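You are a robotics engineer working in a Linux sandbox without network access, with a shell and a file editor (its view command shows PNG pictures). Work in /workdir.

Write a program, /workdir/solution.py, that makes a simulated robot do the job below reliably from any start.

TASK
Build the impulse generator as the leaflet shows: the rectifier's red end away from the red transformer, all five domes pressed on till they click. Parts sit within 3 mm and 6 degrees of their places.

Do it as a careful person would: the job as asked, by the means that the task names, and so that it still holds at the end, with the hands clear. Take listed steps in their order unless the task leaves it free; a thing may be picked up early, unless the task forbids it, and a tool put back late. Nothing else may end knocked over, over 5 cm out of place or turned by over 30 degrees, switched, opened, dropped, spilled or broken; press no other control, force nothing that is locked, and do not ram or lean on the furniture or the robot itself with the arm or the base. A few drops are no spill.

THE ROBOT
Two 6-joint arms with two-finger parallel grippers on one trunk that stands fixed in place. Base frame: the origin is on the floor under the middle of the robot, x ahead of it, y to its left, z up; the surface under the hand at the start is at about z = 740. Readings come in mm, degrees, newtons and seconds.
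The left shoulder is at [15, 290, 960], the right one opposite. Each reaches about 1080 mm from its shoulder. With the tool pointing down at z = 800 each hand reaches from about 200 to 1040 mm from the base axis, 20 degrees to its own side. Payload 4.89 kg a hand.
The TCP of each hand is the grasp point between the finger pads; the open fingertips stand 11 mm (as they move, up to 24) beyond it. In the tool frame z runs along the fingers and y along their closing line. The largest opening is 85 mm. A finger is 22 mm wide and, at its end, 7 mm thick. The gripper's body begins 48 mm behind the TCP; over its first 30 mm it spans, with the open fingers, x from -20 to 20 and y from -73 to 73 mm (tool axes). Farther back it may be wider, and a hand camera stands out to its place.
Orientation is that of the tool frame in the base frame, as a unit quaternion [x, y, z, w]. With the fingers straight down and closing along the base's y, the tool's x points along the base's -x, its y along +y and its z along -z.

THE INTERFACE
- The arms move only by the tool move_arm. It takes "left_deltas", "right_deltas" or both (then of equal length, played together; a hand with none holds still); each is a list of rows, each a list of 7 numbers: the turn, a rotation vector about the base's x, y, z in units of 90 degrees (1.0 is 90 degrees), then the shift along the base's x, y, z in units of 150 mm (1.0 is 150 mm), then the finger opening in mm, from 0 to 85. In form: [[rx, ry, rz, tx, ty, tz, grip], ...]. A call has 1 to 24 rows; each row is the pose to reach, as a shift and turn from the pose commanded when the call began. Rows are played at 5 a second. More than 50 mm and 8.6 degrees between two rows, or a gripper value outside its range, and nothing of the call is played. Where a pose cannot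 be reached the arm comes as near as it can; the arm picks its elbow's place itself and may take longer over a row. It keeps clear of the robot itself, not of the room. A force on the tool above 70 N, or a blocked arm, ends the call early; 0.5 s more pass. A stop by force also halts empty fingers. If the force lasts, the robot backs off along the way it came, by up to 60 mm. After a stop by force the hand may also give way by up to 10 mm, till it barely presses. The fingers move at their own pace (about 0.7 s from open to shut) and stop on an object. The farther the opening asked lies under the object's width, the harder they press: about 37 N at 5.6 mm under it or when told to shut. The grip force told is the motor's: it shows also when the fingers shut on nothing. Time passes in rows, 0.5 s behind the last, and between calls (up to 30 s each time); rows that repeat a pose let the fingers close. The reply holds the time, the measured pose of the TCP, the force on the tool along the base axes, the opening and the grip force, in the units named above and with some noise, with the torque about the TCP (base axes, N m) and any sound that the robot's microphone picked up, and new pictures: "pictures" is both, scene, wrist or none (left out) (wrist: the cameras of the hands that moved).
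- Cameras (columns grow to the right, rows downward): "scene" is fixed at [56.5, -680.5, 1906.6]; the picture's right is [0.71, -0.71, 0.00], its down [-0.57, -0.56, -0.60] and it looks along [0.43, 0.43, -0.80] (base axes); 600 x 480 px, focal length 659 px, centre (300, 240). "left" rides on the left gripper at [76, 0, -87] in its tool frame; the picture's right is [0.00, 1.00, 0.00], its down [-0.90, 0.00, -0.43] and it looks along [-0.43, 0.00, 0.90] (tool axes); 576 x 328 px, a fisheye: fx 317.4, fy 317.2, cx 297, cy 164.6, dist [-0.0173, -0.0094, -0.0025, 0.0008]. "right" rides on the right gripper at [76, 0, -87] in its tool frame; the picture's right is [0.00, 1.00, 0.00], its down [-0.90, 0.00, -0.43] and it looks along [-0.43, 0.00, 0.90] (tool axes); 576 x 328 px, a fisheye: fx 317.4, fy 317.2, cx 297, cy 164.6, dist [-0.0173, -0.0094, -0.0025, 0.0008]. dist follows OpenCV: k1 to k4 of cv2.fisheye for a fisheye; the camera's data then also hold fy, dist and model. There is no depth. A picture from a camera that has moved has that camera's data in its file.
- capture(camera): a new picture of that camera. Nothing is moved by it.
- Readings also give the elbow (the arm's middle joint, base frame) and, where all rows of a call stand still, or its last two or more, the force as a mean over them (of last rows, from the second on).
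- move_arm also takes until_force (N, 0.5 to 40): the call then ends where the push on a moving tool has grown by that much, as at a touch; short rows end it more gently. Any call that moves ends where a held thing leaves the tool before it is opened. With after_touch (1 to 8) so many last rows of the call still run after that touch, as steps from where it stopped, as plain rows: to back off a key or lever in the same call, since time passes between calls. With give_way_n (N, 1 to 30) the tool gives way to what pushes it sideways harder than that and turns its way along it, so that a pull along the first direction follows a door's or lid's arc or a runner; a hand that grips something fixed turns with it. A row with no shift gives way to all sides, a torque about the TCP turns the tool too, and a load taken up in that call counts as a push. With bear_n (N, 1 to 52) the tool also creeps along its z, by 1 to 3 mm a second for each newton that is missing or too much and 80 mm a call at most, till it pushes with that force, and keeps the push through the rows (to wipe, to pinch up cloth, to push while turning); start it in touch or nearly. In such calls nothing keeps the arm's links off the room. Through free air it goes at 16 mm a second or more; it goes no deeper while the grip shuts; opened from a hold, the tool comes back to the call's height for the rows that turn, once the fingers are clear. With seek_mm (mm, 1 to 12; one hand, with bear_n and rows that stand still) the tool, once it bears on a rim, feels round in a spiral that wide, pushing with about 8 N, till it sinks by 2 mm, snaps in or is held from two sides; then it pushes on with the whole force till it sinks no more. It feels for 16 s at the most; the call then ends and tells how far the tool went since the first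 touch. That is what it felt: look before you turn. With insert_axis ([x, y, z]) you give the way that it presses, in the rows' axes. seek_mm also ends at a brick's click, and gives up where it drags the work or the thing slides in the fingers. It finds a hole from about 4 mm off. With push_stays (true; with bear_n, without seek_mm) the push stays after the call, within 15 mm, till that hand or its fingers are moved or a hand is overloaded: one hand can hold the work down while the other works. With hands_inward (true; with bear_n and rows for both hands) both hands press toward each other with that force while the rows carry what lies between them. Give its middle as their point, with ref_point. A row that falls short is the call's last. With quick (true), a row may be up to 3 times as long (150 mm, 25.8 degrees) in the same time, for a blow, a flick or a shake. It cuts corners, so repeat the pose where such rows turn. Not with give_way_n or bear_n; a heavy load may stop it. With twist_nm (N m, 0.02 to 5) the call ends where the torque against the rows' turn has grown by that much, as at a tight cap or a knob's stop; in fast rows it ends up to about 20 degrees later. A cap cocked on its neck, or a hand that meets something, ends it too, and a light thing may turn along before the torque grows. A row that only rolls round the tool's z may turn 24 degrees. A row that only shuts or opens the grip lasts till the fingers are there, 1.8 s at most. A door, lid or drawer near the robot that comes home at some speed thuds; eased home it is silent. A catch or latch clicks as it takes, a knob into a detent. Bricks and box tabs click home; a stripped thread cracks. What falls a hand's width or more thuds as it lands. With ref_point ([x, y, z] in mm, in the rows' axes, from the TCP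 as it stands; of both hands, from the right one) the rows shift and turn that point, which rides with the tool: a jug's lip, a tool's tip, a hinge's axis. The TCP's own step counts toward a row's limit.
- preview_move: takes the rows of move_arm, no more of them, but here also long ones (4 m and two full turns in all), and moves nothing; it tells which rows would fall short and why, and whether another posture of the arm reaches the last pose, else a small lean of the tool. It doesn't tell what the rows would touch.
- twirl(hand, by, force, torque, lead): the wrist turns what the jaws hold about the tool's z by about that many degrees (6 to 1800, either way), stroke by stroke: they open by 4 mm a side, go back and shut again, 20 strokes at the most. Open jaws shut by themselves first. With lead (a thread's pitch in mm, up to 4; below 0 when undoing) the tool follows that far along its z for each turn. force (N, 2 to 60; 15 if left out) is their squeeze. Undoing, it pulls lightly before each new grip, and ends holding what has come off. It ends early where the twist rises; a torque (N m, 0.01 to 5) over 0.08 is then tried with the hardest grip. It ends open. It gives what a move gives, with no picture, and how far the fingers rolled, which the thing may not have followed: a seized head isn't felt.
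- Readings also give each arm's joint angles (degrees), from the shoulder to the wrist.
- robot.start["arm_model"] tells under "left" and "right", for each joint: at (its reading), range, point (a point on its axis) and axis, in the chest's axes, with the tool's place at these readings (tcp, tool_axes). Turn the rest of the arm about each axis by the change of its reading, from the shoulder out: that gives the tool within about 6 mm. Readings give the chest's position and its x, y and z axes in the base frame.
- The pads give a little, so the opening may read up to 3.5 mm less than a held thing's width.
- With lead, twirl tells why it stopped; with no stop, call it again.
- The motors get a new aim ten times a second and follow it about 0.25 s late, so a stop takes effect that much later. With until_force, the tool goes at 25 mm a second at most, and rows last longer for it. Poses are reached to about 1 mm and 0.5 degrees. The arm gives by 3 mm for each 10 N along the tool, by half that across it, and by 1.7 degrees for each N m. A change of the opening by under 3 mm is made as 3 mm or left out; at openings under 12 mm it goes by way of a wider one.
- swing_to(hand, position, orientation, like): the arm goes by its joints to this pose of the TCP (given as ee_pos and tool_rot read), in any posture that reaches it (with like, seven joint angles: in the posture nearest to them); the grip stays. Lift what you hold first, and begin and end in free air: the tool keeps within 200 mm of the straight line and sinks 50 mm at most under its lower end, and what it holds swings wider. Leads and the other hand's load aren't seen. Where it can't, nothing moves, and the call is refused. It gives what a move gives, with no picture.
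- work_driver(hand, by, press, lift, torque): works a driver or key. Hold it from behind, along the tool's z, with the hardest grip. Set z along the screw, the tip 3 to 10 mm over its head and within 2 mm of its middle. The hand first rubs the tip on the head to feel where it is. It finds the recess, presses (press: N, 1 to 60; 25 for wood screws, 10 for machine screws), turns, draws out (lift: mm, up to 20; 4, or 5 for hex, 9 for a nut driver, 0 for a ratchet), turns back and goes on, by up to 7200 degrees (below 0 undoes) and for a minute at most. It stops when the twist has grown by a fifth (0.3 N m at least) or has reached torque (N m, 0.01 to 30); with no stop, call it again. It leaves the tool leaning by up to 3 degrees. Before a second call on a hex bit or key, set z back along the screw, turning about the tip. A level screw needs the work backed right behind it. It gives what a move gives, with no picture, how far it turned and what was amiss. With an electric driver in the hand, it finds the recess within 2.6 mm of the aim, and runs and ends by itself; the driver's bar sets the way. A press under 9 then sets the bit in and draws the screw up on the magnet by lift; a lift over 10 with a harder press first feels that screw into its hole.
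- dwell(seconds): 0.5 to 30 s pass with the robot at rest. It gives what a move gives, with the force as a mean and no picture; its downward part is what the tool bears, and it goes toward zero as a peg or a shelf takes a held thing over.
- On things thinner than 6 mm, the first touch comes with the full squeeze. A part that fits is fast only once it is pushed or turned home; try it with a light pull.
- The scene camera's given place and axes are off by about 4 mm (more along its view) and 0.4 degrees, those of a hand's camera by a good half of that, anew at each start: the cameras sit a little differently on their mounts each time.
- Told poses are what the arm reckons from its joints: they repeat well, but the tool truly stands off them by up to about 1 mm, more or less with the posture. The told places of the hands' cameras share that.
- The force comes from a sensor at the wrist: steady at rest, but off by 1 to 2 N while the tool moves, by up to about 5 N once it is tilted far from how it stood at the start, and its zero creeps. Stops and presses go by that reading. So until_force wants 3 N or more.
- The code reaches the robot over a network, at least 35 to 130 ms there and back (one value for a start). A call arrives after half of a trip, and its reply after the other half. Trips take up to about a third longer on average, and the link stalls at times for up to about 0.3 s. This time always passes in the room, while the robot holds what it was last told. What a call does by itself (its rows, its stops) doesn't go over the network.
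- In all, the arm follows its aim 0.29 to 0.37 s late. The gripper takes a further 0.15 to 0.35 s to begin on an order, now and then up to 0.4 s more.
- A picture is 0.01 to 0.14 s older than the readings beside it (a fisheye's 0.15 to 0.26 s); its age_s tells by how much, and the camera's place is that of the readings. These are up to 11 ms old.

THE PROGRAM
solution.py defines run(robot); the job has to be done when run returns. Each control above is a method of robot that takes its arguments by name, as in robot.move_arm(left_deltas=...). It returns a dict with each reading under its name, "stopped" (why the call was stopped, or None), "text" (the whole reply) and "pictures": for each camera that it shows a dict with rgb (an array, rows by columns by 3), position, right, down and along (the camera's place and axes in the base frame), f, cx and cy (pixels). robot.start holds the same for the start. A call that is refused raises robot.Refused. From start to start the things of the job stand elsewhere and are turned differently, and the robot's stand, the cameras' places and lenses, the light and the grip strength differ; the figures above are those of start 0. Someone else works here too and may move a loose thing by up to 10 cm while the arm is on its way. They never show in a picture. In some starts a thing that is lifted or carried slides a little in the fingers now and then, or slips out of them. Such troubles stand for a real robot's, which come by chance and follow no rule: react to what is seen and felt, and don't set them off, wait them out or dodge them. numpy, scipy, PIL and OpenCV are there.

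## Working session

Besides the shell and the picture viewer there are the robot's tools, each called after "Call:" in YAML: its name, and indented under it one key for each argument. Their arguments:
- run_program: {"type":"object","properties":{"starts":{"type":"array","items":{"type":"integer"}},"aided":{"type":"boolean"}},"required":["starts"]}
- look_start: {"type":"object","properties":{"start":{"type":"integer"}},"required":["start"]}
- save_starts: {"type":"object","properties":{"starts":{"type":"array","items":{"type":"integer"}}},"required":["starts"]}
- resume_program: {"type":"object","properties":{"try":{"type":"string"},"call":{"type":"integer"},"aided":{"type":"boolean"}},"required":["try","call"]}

Start 0 reads:
time_s: 0.0
left_ee_pos: [550.0, 108.7, 1112.8]
left_tool_rot: [0.0, 1.0, 0.0, 0.0]
left_wrist_force: [0.0, 0.0, 0.0]
left_moment: [0.0, 0.0, 0.0]
left_grip_width: 85.3
left_grip_force: 0.1
left_joint angles: [19.1, 10.0, 0.0, 83.5, 93.5, 90.0, 19.1]
left_elbow: [127.1, 388.9, 1379.2]
right_ee_pos: [488.3, -342.6, 1041.1]
right_tool_rot: [0.0, 1.0, -0.002, 0.0]
right_wrist_force: [0.0, 0.0, 0.0]
right_moment: [0.0, 0.0, 0.0]
right_grip_width: 85.3
right_grip_force: 0.1
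right_joint angles: [-7.6, -8.9, 0.0, 113.1, 104.2, 90.2, -7.6]
right_elbow: [-4.0, -404.1, 1380.1]
chest position: [0.1, -0.1, 960.0]
chest axes: [[1.0, 0.0, 0.0], [0.0, 1.0, 0.0], [0.0, 0.0, 1.0]]
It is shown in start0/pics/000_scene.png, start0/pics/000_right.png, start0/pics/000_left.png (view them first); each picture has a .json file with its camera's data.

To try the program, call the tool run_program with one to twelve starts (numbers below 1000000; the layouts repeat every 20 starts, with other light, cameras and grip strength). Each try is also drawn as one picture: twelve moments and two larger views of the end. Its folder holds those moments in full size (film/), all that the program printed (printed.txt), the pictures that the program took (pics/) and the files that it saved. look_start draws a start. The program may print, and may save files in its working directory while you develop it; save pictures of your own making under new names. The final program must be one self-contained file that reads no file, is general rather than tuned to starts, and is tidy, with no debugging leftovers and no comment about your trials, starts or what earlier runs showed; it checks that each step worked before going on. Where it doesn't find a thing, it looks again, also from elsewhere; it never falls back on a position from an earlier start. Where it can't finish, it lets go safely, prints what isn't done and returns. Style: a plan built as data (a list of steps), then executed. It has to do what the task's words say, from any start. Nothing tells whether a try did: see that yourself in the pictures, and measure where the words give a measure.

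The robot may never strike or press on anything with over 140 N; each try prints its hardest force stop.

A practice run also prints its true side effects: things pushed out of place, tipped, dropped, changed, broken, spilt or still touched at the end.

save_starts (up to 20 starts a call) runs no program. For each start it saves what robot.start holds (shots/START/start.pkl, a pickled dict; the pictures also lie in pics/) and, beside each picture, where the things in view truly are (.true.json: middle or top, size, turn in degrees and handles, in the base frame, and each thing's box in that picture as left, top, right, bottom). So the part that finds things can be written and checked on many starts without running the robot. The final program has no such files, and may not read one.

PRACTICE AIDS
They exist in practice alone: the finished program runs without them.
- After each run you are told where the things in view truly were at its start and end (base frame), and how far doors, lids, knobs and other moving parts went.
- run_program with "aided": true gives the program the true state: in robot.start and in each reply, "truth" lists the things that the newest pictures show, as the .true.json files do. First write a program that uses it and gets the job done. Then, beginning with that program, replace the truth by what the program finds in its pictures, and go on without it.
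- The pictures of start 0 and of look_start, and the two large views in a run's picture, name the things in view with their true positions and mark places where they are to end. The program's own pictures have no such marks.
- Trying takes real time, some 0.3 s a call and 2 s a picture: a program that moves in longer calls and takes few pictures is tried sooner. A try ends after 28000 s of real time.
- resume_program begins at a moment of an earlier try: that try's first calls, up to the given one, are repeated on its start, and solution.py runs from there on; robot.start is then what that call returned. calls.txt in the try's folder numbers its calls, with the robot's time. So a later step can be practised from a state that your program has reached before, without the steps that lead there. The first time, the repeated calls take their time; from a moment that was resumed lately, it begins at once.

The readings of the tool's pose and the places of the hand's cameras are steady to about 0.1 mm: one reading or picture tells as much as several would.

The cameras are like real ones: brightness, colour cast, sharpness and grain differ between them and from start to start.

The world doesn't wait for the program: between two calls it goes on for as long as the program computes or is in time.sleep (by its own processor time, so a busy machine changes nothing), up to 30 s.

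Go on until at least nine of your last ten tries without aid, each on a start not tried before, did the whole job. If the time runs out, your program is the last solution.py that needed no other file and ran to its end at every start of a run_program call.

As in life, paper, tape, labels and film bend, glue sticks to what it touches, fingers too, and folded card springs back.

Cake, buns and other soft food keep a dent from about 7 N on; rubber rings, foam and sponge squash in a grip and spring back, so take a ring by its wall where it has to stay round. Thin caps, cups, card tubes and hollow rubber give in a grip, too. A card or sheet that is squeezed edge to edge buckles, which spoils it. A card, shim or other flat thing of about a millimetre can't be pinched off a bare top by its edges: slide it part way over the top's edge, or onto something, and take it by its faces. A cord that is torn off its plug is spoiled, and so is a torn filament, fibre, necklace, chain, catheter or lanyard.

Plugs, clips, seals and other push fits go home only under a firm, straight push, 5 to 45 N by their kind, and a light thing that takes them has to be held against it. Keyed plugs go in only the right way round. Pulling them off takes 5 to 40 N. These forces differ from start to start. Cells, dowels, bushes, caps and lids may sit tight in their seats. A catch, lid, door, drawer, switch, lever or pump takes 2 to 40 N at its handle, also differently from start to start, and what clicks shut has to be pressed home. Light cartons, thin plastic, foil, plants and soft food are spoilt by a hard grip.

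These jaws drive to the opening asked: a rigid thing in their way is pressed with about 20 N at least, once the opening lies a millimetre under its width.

```bash
cd /workdir; ls -laR . | head -60; for f in start0/pics/*.json; do echo $f; cat $f; echo; done; nproc; python3 -c "import cv2, scipy, numpy; print(cv2.__version__, scipy.__version__, numpy.__version__)"
```

```text
.:
total 16
drwxr-xr-x  4 agent agent 4096 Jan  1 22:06 .
drwxr-xr-x 22 root  root  4096 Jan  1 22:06 ..
drwxr-xr-x  2 agent agent 4096 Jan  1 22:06 pics
drwxr-xr-x  3 agent agent 4096 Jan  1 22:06 start0

./pics:
total 8
drwxr-xr-x 2 agent agent 4096 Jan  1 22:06 .
drwxr-xr-x 4 agent agent 4096 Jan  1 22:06 ..

./start0:
total 12
drwxr-xr-x 3 agent agent 4096 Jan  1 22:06 .
drwxr-xr-x 4 agent agent 4096 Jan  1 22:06 ..
drwxr-xr-x 2 agent agent 4096 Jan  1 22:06 pics

./start0/pics:
total 1056
drwxr-xr-x 2 agent agent   4096 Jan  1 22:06 .
drwxr-xr-x 3 agent agent   4096 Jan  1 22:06 ..
-rw-r--r-- 1 agent agent    271 Jan  1  1970 000_left.json
-rw-r--r-- 1 agent agent 299191 Jan  1  1970 000_left.png
-rw-r--r-- 1 agent agent    274 Jan  1  1970 000_right.json
-rw-r--r-- 1 agent agent 269596 Jan  1  1970 000_right.png
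-rw-r--r-- 1 agent agent    196 Jan  1  1970 000_scene.json
-rw-r--r-- 1 agent agent 483507 Jan  1  1970 000_scene.png
start0/pics/000_left.json
{"position": [475.1, 108.5, 1201.0], "right": [-0.0009, 1.0, 0.0006], "down": [0.9032, 0.0005, 0.4291], "along": [0.4291, 0.0009, -0.9032], "f": 317.4, "cx": 297.0, "cy": 164.6, "fy": 317.2, "dist": [-0.0173, -0.0094, -0.0025, 0.0008], "model": "fisheye", "age_s": 0.198}
start0/pics/000_right.json
{"position": [411.3, -341.1, 1128.0], "right": [-0.0003, 1.0, -0.0022], "down": [0.9036, 0.0012, 0.4285], "along": [0.4285, -0.0019, -0.9036], "f": 317.4, "cx": 297.0, "cy": 164.6, "fy": 317.2, "dist": [-0.0173, -0.0094, -0.0025, 0.0008], "model": "fisheye", "age_s": 0.179}
start0/pics/000_scene.json
{"position": [56.5, -680.5, 1906.6], "right": [0.7056, -0.7086, 0.0], "down": [-0.5652, -0.5628, -0.6032], "along": [0.4274, 0.4256, -0.7976], "f": 659.4, "cx": 300.0, "cy": 240.0, "age_s": 0.037}
2
4.12.0 1.16.1 2.3.5
```

View /workdir/start0/pics/000_scene.png

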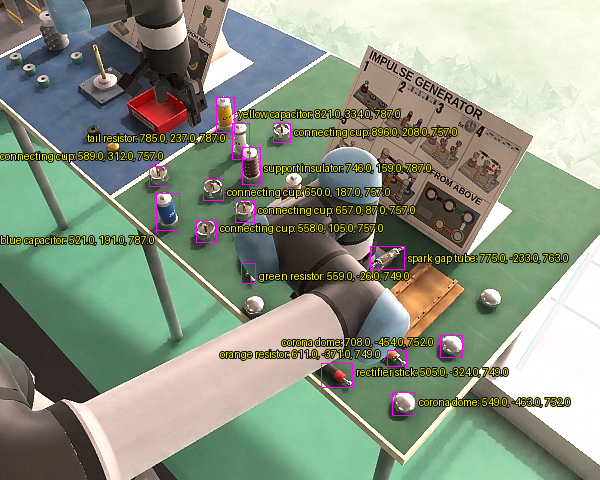

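View /workdir/start0/pics/000_right.png

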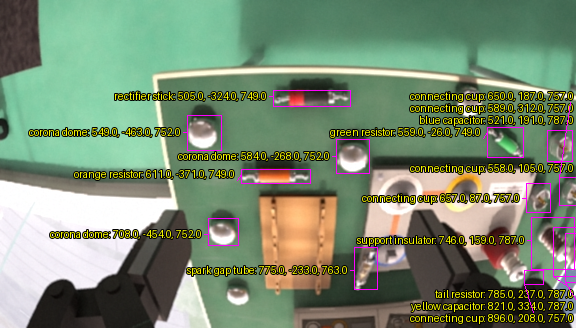

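View /workdir/start0/pics/000_left.png

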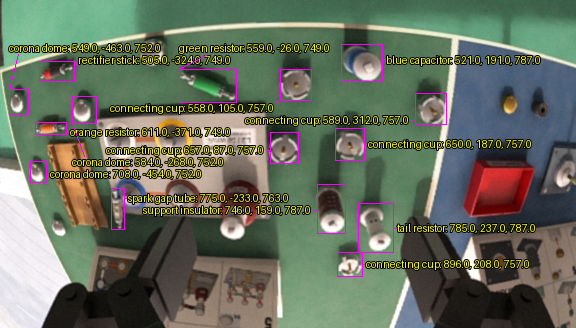

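Call:
save_starts:
  starts: [0,1,2,3,4,5,6,7,8,9,10,11,12,13,14,15,16,17,18,19]

```text
shots/0: start.pkl, pics/000_scene.true.json, pics/000_right.true.json, pics/000_left.true.json
shots/1: start.pkl, pics/000_scene.true.json, pics/000_right.true.json, pics/000_left.true.json
shots/2: start.pkl, pics/000_scene.true.json, pics/000_right.true.json, pics/000_left.true.json
shots/3: start.pkl, pics/000_scene.true.json, pics/000_right.true.json, pics/000_left.true.json
shots/4: start.pkl, pics/000_scene.true.json, pics/000_right.true.json, pics/000_left.true.json
shots/5: start.pkl, pics/000_scene.true.json, pics/000_right.true.json, pics/000_left.true.json
shots/6: start.pkl, pics/000_scene.true.json, pics/000_right.true.json, pics/000_left.true.json
shots/7: start.pkl, pics/000_scene.true.json, pics/000_right.true.json, pics/000_left.true.json
shots/8: start.pkl, pics/000_scene.true.json, pics/000_right.true.json, pics/000_left.true.json
shots/9: start.pkl, pics/000_scene.true.json, pics/000_right.true.json, pics/000_left.true.json
shots/10: start.pkl, pics/000_scene.true.json, pics/000_right.true.json, pics/000_left.true.json
shots/11: start.pkl, pics/000_scene.true.json, pics/000_right.true.json, pics/000_left.true.json
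shots/12: start.pkl, pics/000_scene.true.json, pics/000_right.true.json, pics/000_left.true.json
shots/13: start.pkl, pics/000_scene.true.json, pics/000_right.true.json, pics/000_left.true.json
shots/14: start.pkl, pics/000_scene.true.json, pics/000_right.true.json, pics/000_left.true.json
shots/15: start.pkl, pics/000_scene.true.json, pics/000_right.true.json, pics/000_left.true.json
shots/16: start.pkl, pics/000_scene.true.json, pics/000_right.true.json, pics/000_left.true.json
shots/17: start.pkl, pics/000_scene.true.json, pics/000_right.true.json, pics/000_left.true.json
shots/18: start.pkl, pics/000_scene.true.json, pics/000_right.true.json, pics/000_left.true.json
shots/19: start.pkl, pics/000_scene.true.json, pics/000_right.true.json, pics/000_left.true.json
```

Call:
look_start:
  start: 1

```text
time_s: 0.0
left_ee_pos: [531.5, 178.1, 1123.9]
left_tool_rot: [0.0, 1.0, 0.0, 0.0]
left_wrist_force: [0.0, 0.0, 0.0]
left_moment: [0.0, 0.0, 0.0]
left_grip_width: 85.2
left_grip_force: 0.1
left_joint angles: [12.5, 2.8, 0.0, 89.9, 92.7, 90.0, 12.5]
left_elbow: [79.0, 409.2, 1384.1]
right_ee_pos: [672.5, -336.4, 1068.5]
right_tool_rot: [0.0, 1.0, 0.0, 0.0]
right_wrist_force: [0.0, 0.0, 0.0]
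right_moment: [0.0, 0.0, 0.0]
right_grip_width: 85.2
right_grip_force: 0.1
right_joint angles: [-4.7, 15.9, 0.0, 82.7, 98.6, 90.0, -4.7]
right_elbow: [176.0, -423.1, 1369.0]
chest position: [-0.1, 0.1, 959.9]
chest axes: [[1.0, -0.0004, 0.0], [0.0004, 1.0, 0.0], [0.0, 0.0, 1.0]]
pictures: runs/002_start1/pics/000_scene.png, runs/002_start1/pics/000_right.png, runs/002_start1/pics/000_left.png
```

```bash
cd /workdir; ls -R shots/0 runs; for c in scene left right; do echo $c; cat shots/0/pics/000_$c.true.json; echo; done; python3 -c "
import pickle
d=pickle.load(open('shots/0/start.pkl','rb'))
for k,v in d.items():
    if k=='pictures':
        for c,p in v.items(): print(c,{a:(b.shape if hasattr(b,'shape') else b) for a,b in p.items()})
    else: print(k,v)
"
```

```text
runs:
002_start1

runs/002_start1:
pics

runs/002_start1/pics:
000_left.json
000_left.png
000_right.json
000_right.png
000_scene.json
000_scene.png

shots/0:
pics
start.pkl

shots/0/pics:
000_left.json
000_left.png
000_left.true.json
000_right.json
000_right.png
000_right.true.json
000_scene.json
000_scene.png
000_scene.true.json
scene
{"time_s": 0.0, "things": [{"name": "support insulator", "centre": [746.0, 159.0, 787.0], "size": [40.0, 40.0, 94.0], "yaw": 122.0, "tilt": 0, "foot_top_z": [740.0, 834.0], "box": [242, 147, 260, 184]}, {"name": "blue capacitor", "centre": [521.0, 191.0, 787.0], "size": [40.0, 40.0, 94.0], "yaw": 29.0, "tilt": 0, "foot_top_z": [740.0, 834.0], "box": [156, 193, 179, 230]}, {"name": "tail resistor", "centre": [785.0, 237.0, 787.0], "size": [40.0, 40.0, 94.0], "yaw": -88.0, "tilt": 0, "foot_top_z": [740.0, 834.0], "box": [232, 123, 249, 159]}, {"name": "yellow capacitor", "centre": [821.0, 334.0, 787.0], "size": [40.0, 40.0, 94.0], "yaw": -12.0, "tilt": 0, "foot_top_z": [740.0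, 834.0], "box": [216, 97, 234, 132]}, {"name": "connecting cup", "centre": [657.0, 87.0, 757.0], "size": [42.0, 42.0, 34.0], "yaw": -98.0, "tilt": 0, "foot_top_z": [740.0, 774.0], "box": [235, 200, 254, 222]}, {"name": "connecting cup", "centre": [558.0, 105.0, 757.0], "size": [42.0, 42.0, 34.0], "yaw": 65.0, "tilt": 0, "foot_top_z": [740.0, 774.0], "box": [196, 220, 216, 242]}, {"name": "connecting cup", "centre": [896.0, 208.0, 757.0], "size": [42.0, 42.0, 34.0], "yaw": -145.0, "tilt": 0, "foot_top_z": [740.0, 774.0], "box": [273, 123, 290, 142]}, {"name": "connecting cup", "centre": [589.0, 312.0, 757.0], "size": [42.0, 42.0, 34.0], "yaw": 171.0, "tilt": 0, "foot_top_z": [740.0, 774.0], "box": [149, 166, 169, 186]}, {"name": "connecting cup", "centre": [650.0, 187.0, 757.0], "size": [42.0, 42.0, 34.0], "yaw": -57.0, "tilt": 0, "foot_top_z": [740.0, 774.0], "box": [203, 179, 223, 200]}, {"name": "rectifier stick", "centre": [505.0, -324.0, 749.0], "size": [92.0, 18.0, 18.0], "yaw": -87.0, "tilt": 0, "foot_top_z": [740.0, 758.0], "box": [321, 363, 352, 387]}, {"name": "green resistor", "centre": [559.0, -26.0, 749.0], "size": [92.0, 18.0, 18.0], "yaw": 64.0, "tilt": 162, "foot_top_z": [737.0, 760.0], "box": [241, 263, 255, 283]}, {"name": "spark gap tube", "centre": [775.0, -233.0, 763.0], "size": [92.0, 18.0, 18.0], "yaw": 170.0, "tilt": 18, "foot_top_z": [751.0, 774.0], "box": [370, 246, 404, 269]}, {"name": "orange resistor", "centre": [611.0, -371.0, 749.0], "size": [92.0, 18.0, 18.0], "yaw": -90.0, "tilt": 0, "foot_top_z": [740.0, 758.0], "box": [387, 350, 406, 366]}, {"name": "corona dome", "centre": [708.0, -454.0, 752.0], "size": [42.0, 42.0, 24.0], "yaw": 74.0, "tilt": 0, "foot_top_z": [740.0, 764.0], "box": [440, 335, 462, 357]}, {"name": "corona dome", "centre":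 [549.0, -463.0, 752.0], "size": [42.0, 42.0, 24.0], "yaw": 107.0, "tilt": 0, "foot_top_z": [740.0, 764.0], "box": [392, 392, 415, 415]}, {"name": "corona dome", "centre": [584.0, -268.0, 752.0], "size": [42.0, 42.0, 24.0], "yaw": 155.0, "tilt": 0, "foot_top_z": [740.0, 764.0]}]}
left
{"time_s": 0.0, "things": [{"name": "support insulator", "centre": [746.0, 159.0, 787.0], "size": [40.0, 40.0, 94.0], "yaw": 122.0, "tilt": 0, "foot_top_z": [740.0, 834.0], "box": [317, 184, 345, 233]}, {"name": "blue capacitor", "centre": [521.0, 191.0, 787.0], "size": [40.0, 40.0, 94.0], "yaw": 29.0, "tilt": 0, "foot_top_z": [740.0, 834.0], "box": [341, 44, 382, 81]}, {"name": "tail resistor", "centre": [785.0, 237.0, 787.0], "size": [40.0, 40.0, 94.0], "yaw": -88.0, "tilt": 0, "foot_top_z": [740.0, 834.0], "box": [358, 203, 393, 252]}, {"name": "yellow capacitor", "centre": [821.0, 334.0, 787.0], "size": [40.0, 40.0, 94.0], "yaw": -12.0, "tilt": 0, "foot_top_z": [740.0, 834.0]}, {"name": "connecting cup", "centre": [657.0, 87.0, 757.0], "size": [42.0, 42.0, 34.0], "yaw": -98.0, "tilt": 0, "foot_top_z": [740.0, 774.0], "box": [270, 132, 298, 163]}, {"name": "connecting cup", "centre": [558.0, 105.0, 757.0], "size": [42.0, 42.0, 34.0], "yaw": 65.0, "tilt": 0, "foot_top_z": [740.0, 774.0], "box": [280, 69, 311, 100]}, {"name": "connecting cup", "centre": [896.0, 208.0, 757.0], "size": [42.0, 42.0, 34.0], "yaw": -145.0, "tilt": 0, "foot_top_z": [740.0, 774.0], "box": [337, 252, 362, 276]}, {"name": "connecting cup", "centre": [589.0, 312.0, 757.0], "size": [42.0, 42.0, 34.0], "yaw": 171.0, "tilt": 0, "foot_top_z": [740.0, 774.0], "box": [415, 93, 446, 124]}, {"name": "connecting cup", "centre": [650.0, 187.0, 757.0], "size": [42.0, 42.0, 34.0], "yaw": -57.0, "tilt": 0, "foot_top_z": [740.0,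 774.0], "box": [335, 128, 364, 160]}, {"name": "rectifier stick", "centre": [505.0, -324.0, 749.0], "size": [92.0, 18.0, 18.0], "yaw": -87.0, "tilt": 0, "foot_top_z": [740.0, 758.0], "box": [39, 61, 74, 81]}, {"name": "green resistor", "centre": [559.0, -26.0, 749.0], "size": [92.0, 18.0, 18.0], "yaw": 64.0, "tilt": 162, "foot_top_z": [737.0, 760.0], "box": [179, 69, 236, 102]}, {"name": "spark gap tube", "centre": [775.0, -233.0, 763.0], "size": [92.0, 18.0, 18.0], "yaw": 170.0, "tilt": 18, "foot_top_z": [751.0, 774.0], "box": [111, 188, 124, 229]}, {"name": "orange resistor", "centre": [611.0, -371.0, 749.0], "size": [92.0, 18.0, 18.0], "yaw": -90.0, "tilt": 0, "foot_top_z": [740.0, 758.0], "box": [35, 122, 66, 134]}, {"name": "corona dome", "centre": [708.0, -454.0, 752.0], "size": [42.0, 42.0, 24.0], "yaw": 74.0, "tilt": 0, "foot_top_z": [740.0, 764.0], "box": [30, 161, 46, 182]}, {"name": "corona dome", "centre": [549.0, -463.0, 752.0], "size": [42.0, 42.0, 24.0], "yaw": 107.0, "tilt": 0, "foot_top_z": [740.0, 764.0], "box": [9, 89, 28, 114]}, {"name": "corona dome", "centre": [584.0, -268.0, 752.0], "size": [42.0, 42.0, 24.0], "yaw": 155.0, "tilt": 0, "foot_top_z": [740.0, 764.0], "box": [72, 96, 96, 123]}]}
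right
{"time_s": 0.0, "things": [{"name": "support insulator", "centre": [746.0, 159.0, 787.0], "size": [40.0, 40.0, 94.0], "yaw": 122.0, "tilt": 0, "foot_top_z": [740.0, 834.0], "box": [531, 217, 574, 269]}, {"name": "blue capacitor", "centre": [521.0, 191.0, 787.0], "size": [40.0, 40.0, 94.0], "yaw": 29.0, "tilt": 0, "foot_top_z": [740.0, 834.0], "box": [578, 114, 620, 154]}, {"name": "tail resistor", "centre": [785.0, 237.0, 787.0], "size": [40.0, 40.0, 94.0], "yaw": -88.0, "tilt": 0, "foot_top_z": [740.0, 834.0], "box": [553, 227, 587, 276]}, {"name": "yellow capacitor", "centre": [821.0, 334.0, 787.0], "size": [40.0, 40.0, 94.0], "yaw": -12.0, "tilt": 0, "foot_top_z": [740.0, 834.0], "box": [565, 233, 601, 282]}, {"name": "connecting cup", "centre": [657.0, 87.0, 757.0], "size": [42.0, 42.0, 34.0], "yaw": -98.0, "tilt": 0, "foot_top_z": [740.0, 774.0], "box": [526, 183, 550, 212]}, {"name": "connecting cup", "centre": [558.0, 105.0, 757.0], "size": [42.0, 42.0, 34.0], "yaw": 65.0, "tilt": 0, "foot_top_z": [740.0, 774.0], "box": [547, 130, 572, 161]}, {"name": "connecting cup", "centre": [896.0, 208.0, 757.0], "size": [42.0, 42.0, 34.0], "yaw": -145.0, "tilt": 0, "foot_top_z": [740.0, 774.0], "box": [524, 270, 543, 284]}, {"name": "connecting cup", "centre": [589.0, 312.0, 757.0], "size": [42.0, 42.0, 34.0], "yaw": 171.0, "tilt": 0, "foot_top_z": [740.0, 774.0], "box": [599, 151, 616, 175]}, {"name": "connecting cup", "centre": [650.0, 187.0, 757.0], "size": [42.0, 42.0, 34.0], "yaw": -57.0, "tilt": 0, "foot_top_z": [740.0, 774.0], "box": [559, 177, 581, 205]}, {"name": "rectifier stick", "centre": [505.0, -324.0, 749.0], "size": [92.0, 18.0, 18.0], "yaw": -87.0, "tilt": 0, "foot_top_z": [740.0, 758.0], "box": [273, 90, 350, 106]}, {"name": "green resistor", "centre":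 [559.0, -26.0, 749.0], "size": [92.0, 18.0, 18.0], "yaw": 64.0, "tilt": 162, "foot_top_z": [737.0, 760.0], "box": [487, 127, 523, 157]}, {"name": "spark gap tube", "centre": [775.0, -233.0, 763.0], "size": [92.0, 18.0, 18.0], "yaw": 170.0, "tilt": 18, "foot_top_z": [751.0, 774.0], "box": [354, 247, 377, 289]}, {"name": "orange resistor", "centre": [611.0, -371.0, 749.0], "size": [92.0, 18.0, 18.0], "yaw": -90.0, "tilt": 0, "foot_top_z": [740.0, 758.0], "box": [241, 169, 310, 183]}, {"name": "corona dome", "centre": [708.0, -454.0, 752.0], "size": [42.0, 42.0, 24.0], "yaw": 74.0, "tilt": 0, "foot_top_z": [740.0, 764.0], "box": [208, 218, 238, 245]}, {"name": "corona dome", "centre": [549.0, -463.0, 752.0], "size": [42.0, 42.0, 24.0], "yaw": 107.0, "tilt": 0, "foot_top_z": [740.0, 764.0], "box": [187, 115, 221, 150]}, {"name": "corona dome", "centre": [584.0, -268.0, 752.0], "size": [42.0, 42.0, 24.0], "yaw": 155.0, "tilt": 0, "foot_top_z": [740.0, 764.0], "box": [336, 139, 369, 173]}]}
stopped None
text time_s: 0.0
left_ee_pos: [550.0, 108.7, 1112.8]
left_tool_rot: [0.0, 1.0, 0.0, 0.0]
left_wrist_force: [0.0, 0.0, 0.0]
left_moment: [0.0, 0.0, 0.0]
left_grip_width: 85.3
left_grip_force: 0.1
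left_joint angles: [19.1, 10.0, 0.0, 83.5, 93.5, 90.0, 19.1]
left_elbow: [127.1, 388.9, 1379.2]
right_ee_pos: [488.3, -342.6, 1041.1]
right_tool_rot: [0.0, 1.0, -0.002, 0.0]
right_wrist_force: [0.0, 0.0, 0.0]
right_moment: [0.0, 0.0, 0.0]
right_grip_width: 85.3
right_grip_force: 0.1
right_joint angles: [-7.6, -8.9, 0.0, 113.1, 104.2, 90.2, -7.6]
right_elbow: [-4.0, -404.1, 1380.1]
chest position: [0.1, -0.1, 960.0]
chest axes: [[1.0, 0.0, 0.0], [0.0, 1.0, 0.0], [0.0, 0.0, 1.0]]
time_s 0.0
left_ee_pos [550.0, 108.7, 1112.8]
left_tool_rot [0.0, 1.0, 0.0, 0.0]
left_wrist_force [0.0, 0.0, 0.0]
left_moment [0.0, 0.0, 0.0]
left_grip_width 85.3
left_grip_force 0.1
left_joint angles [19.1, 10.0, 0.0, 83.5, 93.5, 90.0, 19.1]
left_elbow [127.1, 388.9, 1379.2]
right_ee_pos [488.3, -342.6, 1041.1]
right_tool_rot [0.0, 1.0, -0.002, 0.0]
right_wrist_force [0.0, 0.0, 0.0]
right_moment [0.0, 0.0, 0.0]
right_grip_width 85.3
right_grip_force 0.1
right_joint angles [-7.6, -8.9, 0.0, 113.1, 104.2, 90.2, -7.6]
right_elbow [-4.0, -404.1, 1380.1]
chest position [0.1, -0.1, 960.0]
chest axes [[1.0, 0.0, 0.0], [0.0, 1.0, 0.0], [0.0, 0.0, 1.0]]
scene {'position': (3,), 'right': (3,), 'down': (3,), 'along': (3,), 'f': 659.4, 'cx': 300.0, 'cy': 240.0, 'age_s': 0.037, 'rgb': (480, 600, 3)}
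right {'position': (3,), 'right': (3,), 'down': (3,), 'along': (3,), 'f': 317.4, 'cx': 297.0, 'cy': 164.6, 'fy': 317.2, 'dist': (4,), 'model': 'fisheye', 'age_s': 0.179, 'rgb': (328, 576, 3)}
left {'position': (3,), 'right': (3,), 'down': (3,), 'along': (3,), 'f': 317.4, 'cx': 297.0, 'cy': 164.6, 'fy': 317.2, 'dist': (4,), 'model': 'fisheye', 'age_s': 0.198, 'rgb': (328, 576, 3)}
arm_model {'left': {'at': [19.08, 9.99, 0.0, 83.48, 93.45, 89.99, 19.11], 'range': [[-170.0, 170.0], [-95.0, 112.0], [0.0, 0.0], [2.0, 164.0], [-66.0, 273.0], [-170.0, 170.0], [-175.0, 175.0]], 'point': [[60.0, 420.0, 0.0], [14.9, 289.6, 0.0], [14.9, 289.6, 0.0], [127.4, 389.3, 418.6], [497.2, 261.4, 394.8], [455.7, 141.3, 394.8], [550.1, 108.6, 294.8]], 'axis': [[0.0, 0.0, -1.0], [0.3269, 0.9451, 0.0], [0.0, 0.0, 0.0], [0.3269, 0.9451, 0.0], [-0.3269, -0.9451, 0.0], [0.9451, -0.3269, -0.0003], [0.0004, 0.0001, 1.0]], 'slides': [False, False, False, False, False, False, False], 'tcp': [550.1, 108.6, 152.8], 'tool_axes': [[-1.0, -0.0004, 0.0004], [-0.0004, 1.0, -0.0001], [-0.0004, -0.0001, -1.0]]}, 'right': {'at': [-7.57, -8.88, 0.0, 113.12, 104.22, 90.15, -7.55], 'range': [[-170.0, 170.0], [-95.0, 112.0], [0.0, 0.0], [2.0, 164.0], [-66.0, 273.0], [-170.0, 170.0], [-175.0, 175.0]], 'point': [[60.0, -420.0, 0.0], [78.2, -283.2, 0.0], [78.2, -283.2, 0.0], [-4.1, -404.4, 419.9], [372.5, -454.5, 323.5], [389.2, -328.6, 323.5], [488.3, -342.0, 223.5]], 'axis': [[0.0, 0.0, 1.0], [0.1317, 0.9913, 0.0], [0.0, 0.0, 0.0], [0.1317, 0.9913, 0.0], [-0.1317, -0.9913, 0.0], [-0.9913, 0.1317, 0.0003], [-0.0007, -0.0026, -1.0]], 'slides': [False, False, False, False, False, False, False], 'tcp': [488.2, -342.4, 81.4], 'tool_axes': [[-1.0, 0.0003, 0.0007], [0.0003, 1.0, -0.0026], [-0.0007, -0.0026, -1.0]]}}
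```

View /workdir/runs/002_start1/pics/000_scene.png

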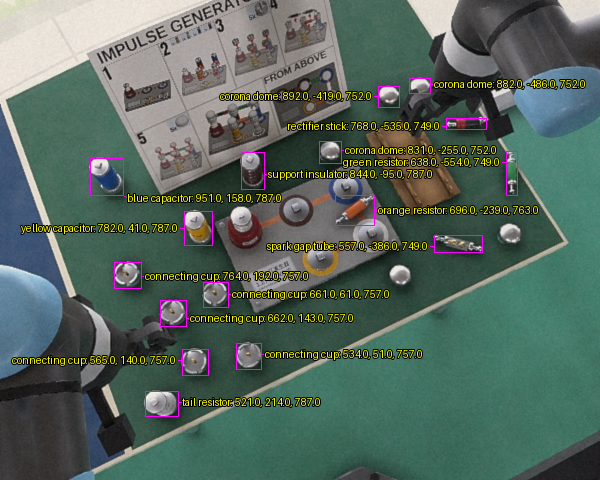

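```bash
cd /workdir; cat > tools_m.py <<'E'
import pickle, numpy as np, cv2
def load(s): return pickle.load(open(f'shots/{s}/start.pkl','rb'))
E
python3 -c "
from tools_m import *
for k in range(4):
    ims=[load(s)['pictures']['scene']['rgb'] for s in range(k*6,min(20,k*6+6))]
    while len(ims)<6: ims.append(np.zeros_like(ims[0]))
    m=np.vstack([np.hstack(ims[:3]),np.hstack(ims[3:])])
    cv2.imwrite(f'pics/scenes{k}.png',m[...,::-1])
for s in range(20):
    d=load(s); p=d['pictures']['scene']; print(s,np.round(p['position']),p['f'],p['rgb'].shape,d['left_ee_pos'],d['right_ee_pos'],d['chest position'], d['pictures']['left']['f'],d['pictures']['left']['rgb'].shape)
"
```

```text
0 [  56. -680. 1907.] 659.4 (480, 600, 3) [550.0, 108.7, 1112.8] [488.3, -342.6, 1041.1] [0.1, -0.1, 960.0] 317.4 (328, 576, 3)
1 [ 384.   28. 1791.] 583.0 (480, 600, 3) [531.5, 178.1, 1123.9] [672.5, -336.4, 1068.5] [-0.1, 0.1, 959.9] 317.4 (328, 576, 3)
2 [ 149.  -55. 1838.] 522.2 (480, 600, 3) [536.1, 164.0, 1115.6] [669.5, -361.5, 1061.4] [0.2, -0.1, 960.0] 317.4 (328, 576, 3)
3 [ 267. -241. 1859.] 443.3 (480, 600, 3) [560.0, 16.7, 1044.0] [599.0, -409.4, 1063.4] [0.0, -0.1, 960.0] 317.4 (328, 576, 3)
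4 [ 276.   85. 1789.] 636.9 (480, 600, 3) [610.6, 278.3, 1100.5] [492.9, -266.7, 1109.2] [-0.1, 0.3, 959.9] 317.4 (328, 576, 3)
5 [ 376. -885. 1397.] 523.4 (480, 600, 3) [534.4, 169.2, 1107.2] [665.8, -322.4, 1034.0] [-0.0, -0.1, 960.0] 317.4 (328, 576, 3)
6 [ 303.  783. 1471.] 555.7 (480, 600, 3) [569.0, 304.9, 1129.0] [616.5, -101.7, 1046.3] [-0.0, -0.0, 960.0] 317.4 (328, 576, 3)
7 [  208. -1303.  1848.] 659.4 (480, 600, 3) [652.2, 401.4, 1098.8] [541.9, -142.9, 1120.9] [0.1, 0.1, 959.9] 317.4 (328, 576, 3)
8 [  92. -767. 1508.] 589.9 (480, 600, 3) [541.0, 145.9, 1053.2] [534.1, -290.0, 1093.7] [0.1, 0.0, 960.0] 317.4 (328, 576, 3)
9 [ 311.  627. 1499.] 634.9 (480, 600, 3) [554.2, 78.3, 1068.9] [575.1, -434.9, 1124.7] [0.2, -0.3, 960.1] 317.4 (328, 576, 3)
10 [ -62. 1118. 1254.] 659.4 (480, 600, 3) [650.6, 364.0, 1043.7] [535.4, -165.3, 1080.6] [0.0, -0.1, 960.0] 317.4 (328, 576, 3)
11 [ 479. -751. 1520.] 543.1 (480, 600, 3) [565.5, 296.4, 1105.6] [542.4, -141.0, 1061.1] [-0.1, 0.0, 960.1] 317.4 (328, 576, 3)
12 [ 311.   -4. 1816.] 606.7 (480, 600, 3) [531.0, 274.1, 1050.4] [517.9, -213.6, 1079.6] [0.1, -0.1, 960.0] 317.4 (328, 576, 3)
13 [ 339.   66. 1861.] 455.7 (480, 600, 3) [568.5, 242.6, 1081.9] [587.1, -264.2, 1064.8] [-0.1, -0.0, 959.8] 317.4 (328, 576, 3)
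14 [  47. 1363. 1907.] 659.4 (480, 600, 3) [609.9, 253.8, 1048.2] [662.0, -255.3, 1080.8] [0.2, -0.0, 960.1] 317.4 (328, 576, 3)
15 [ -32.  845. 2272.] 659.4 (480, 600, 3) [536.8, 161.1, 1052.0] [624.9, -366.6, 1077.5] [0.2, -0.1, 960.0] 317.4 (328, 576, 3)
16 [ 141.  514. 1698.] 659.4 (480, 600, 3) [629.0, 411.8, 1068.3] [542.3, -142.4, 1125.3] [0.0, 0.1, 959.9] 317.4 (328, 576, 3)
17 [ -17. -776. 1095.] 574.1 (480, 600, 3) [631.0, 223.3, 1100.7] [635.4, -263.4, 1038.6] [0.0, 0.0, 960.0] 317.4 (328, 576, 3)
18 [ 174.  199. 1821.] 626.8 (480, 600, 3) [630.0, 344.7, 1109.3] [572.8, -205.6, 1102.5] [0.0, 0.0, 960.0] 317.4 (328, 576, 3)
19 [ 448. -801. 1531.] 504.4 (480, 600, 3) [481.7, 286.8, 1097.4] [612.9, -199.6, 1071.1] [0.0, 0.2, 960.1] 317.4 (328, 576, 3)
```

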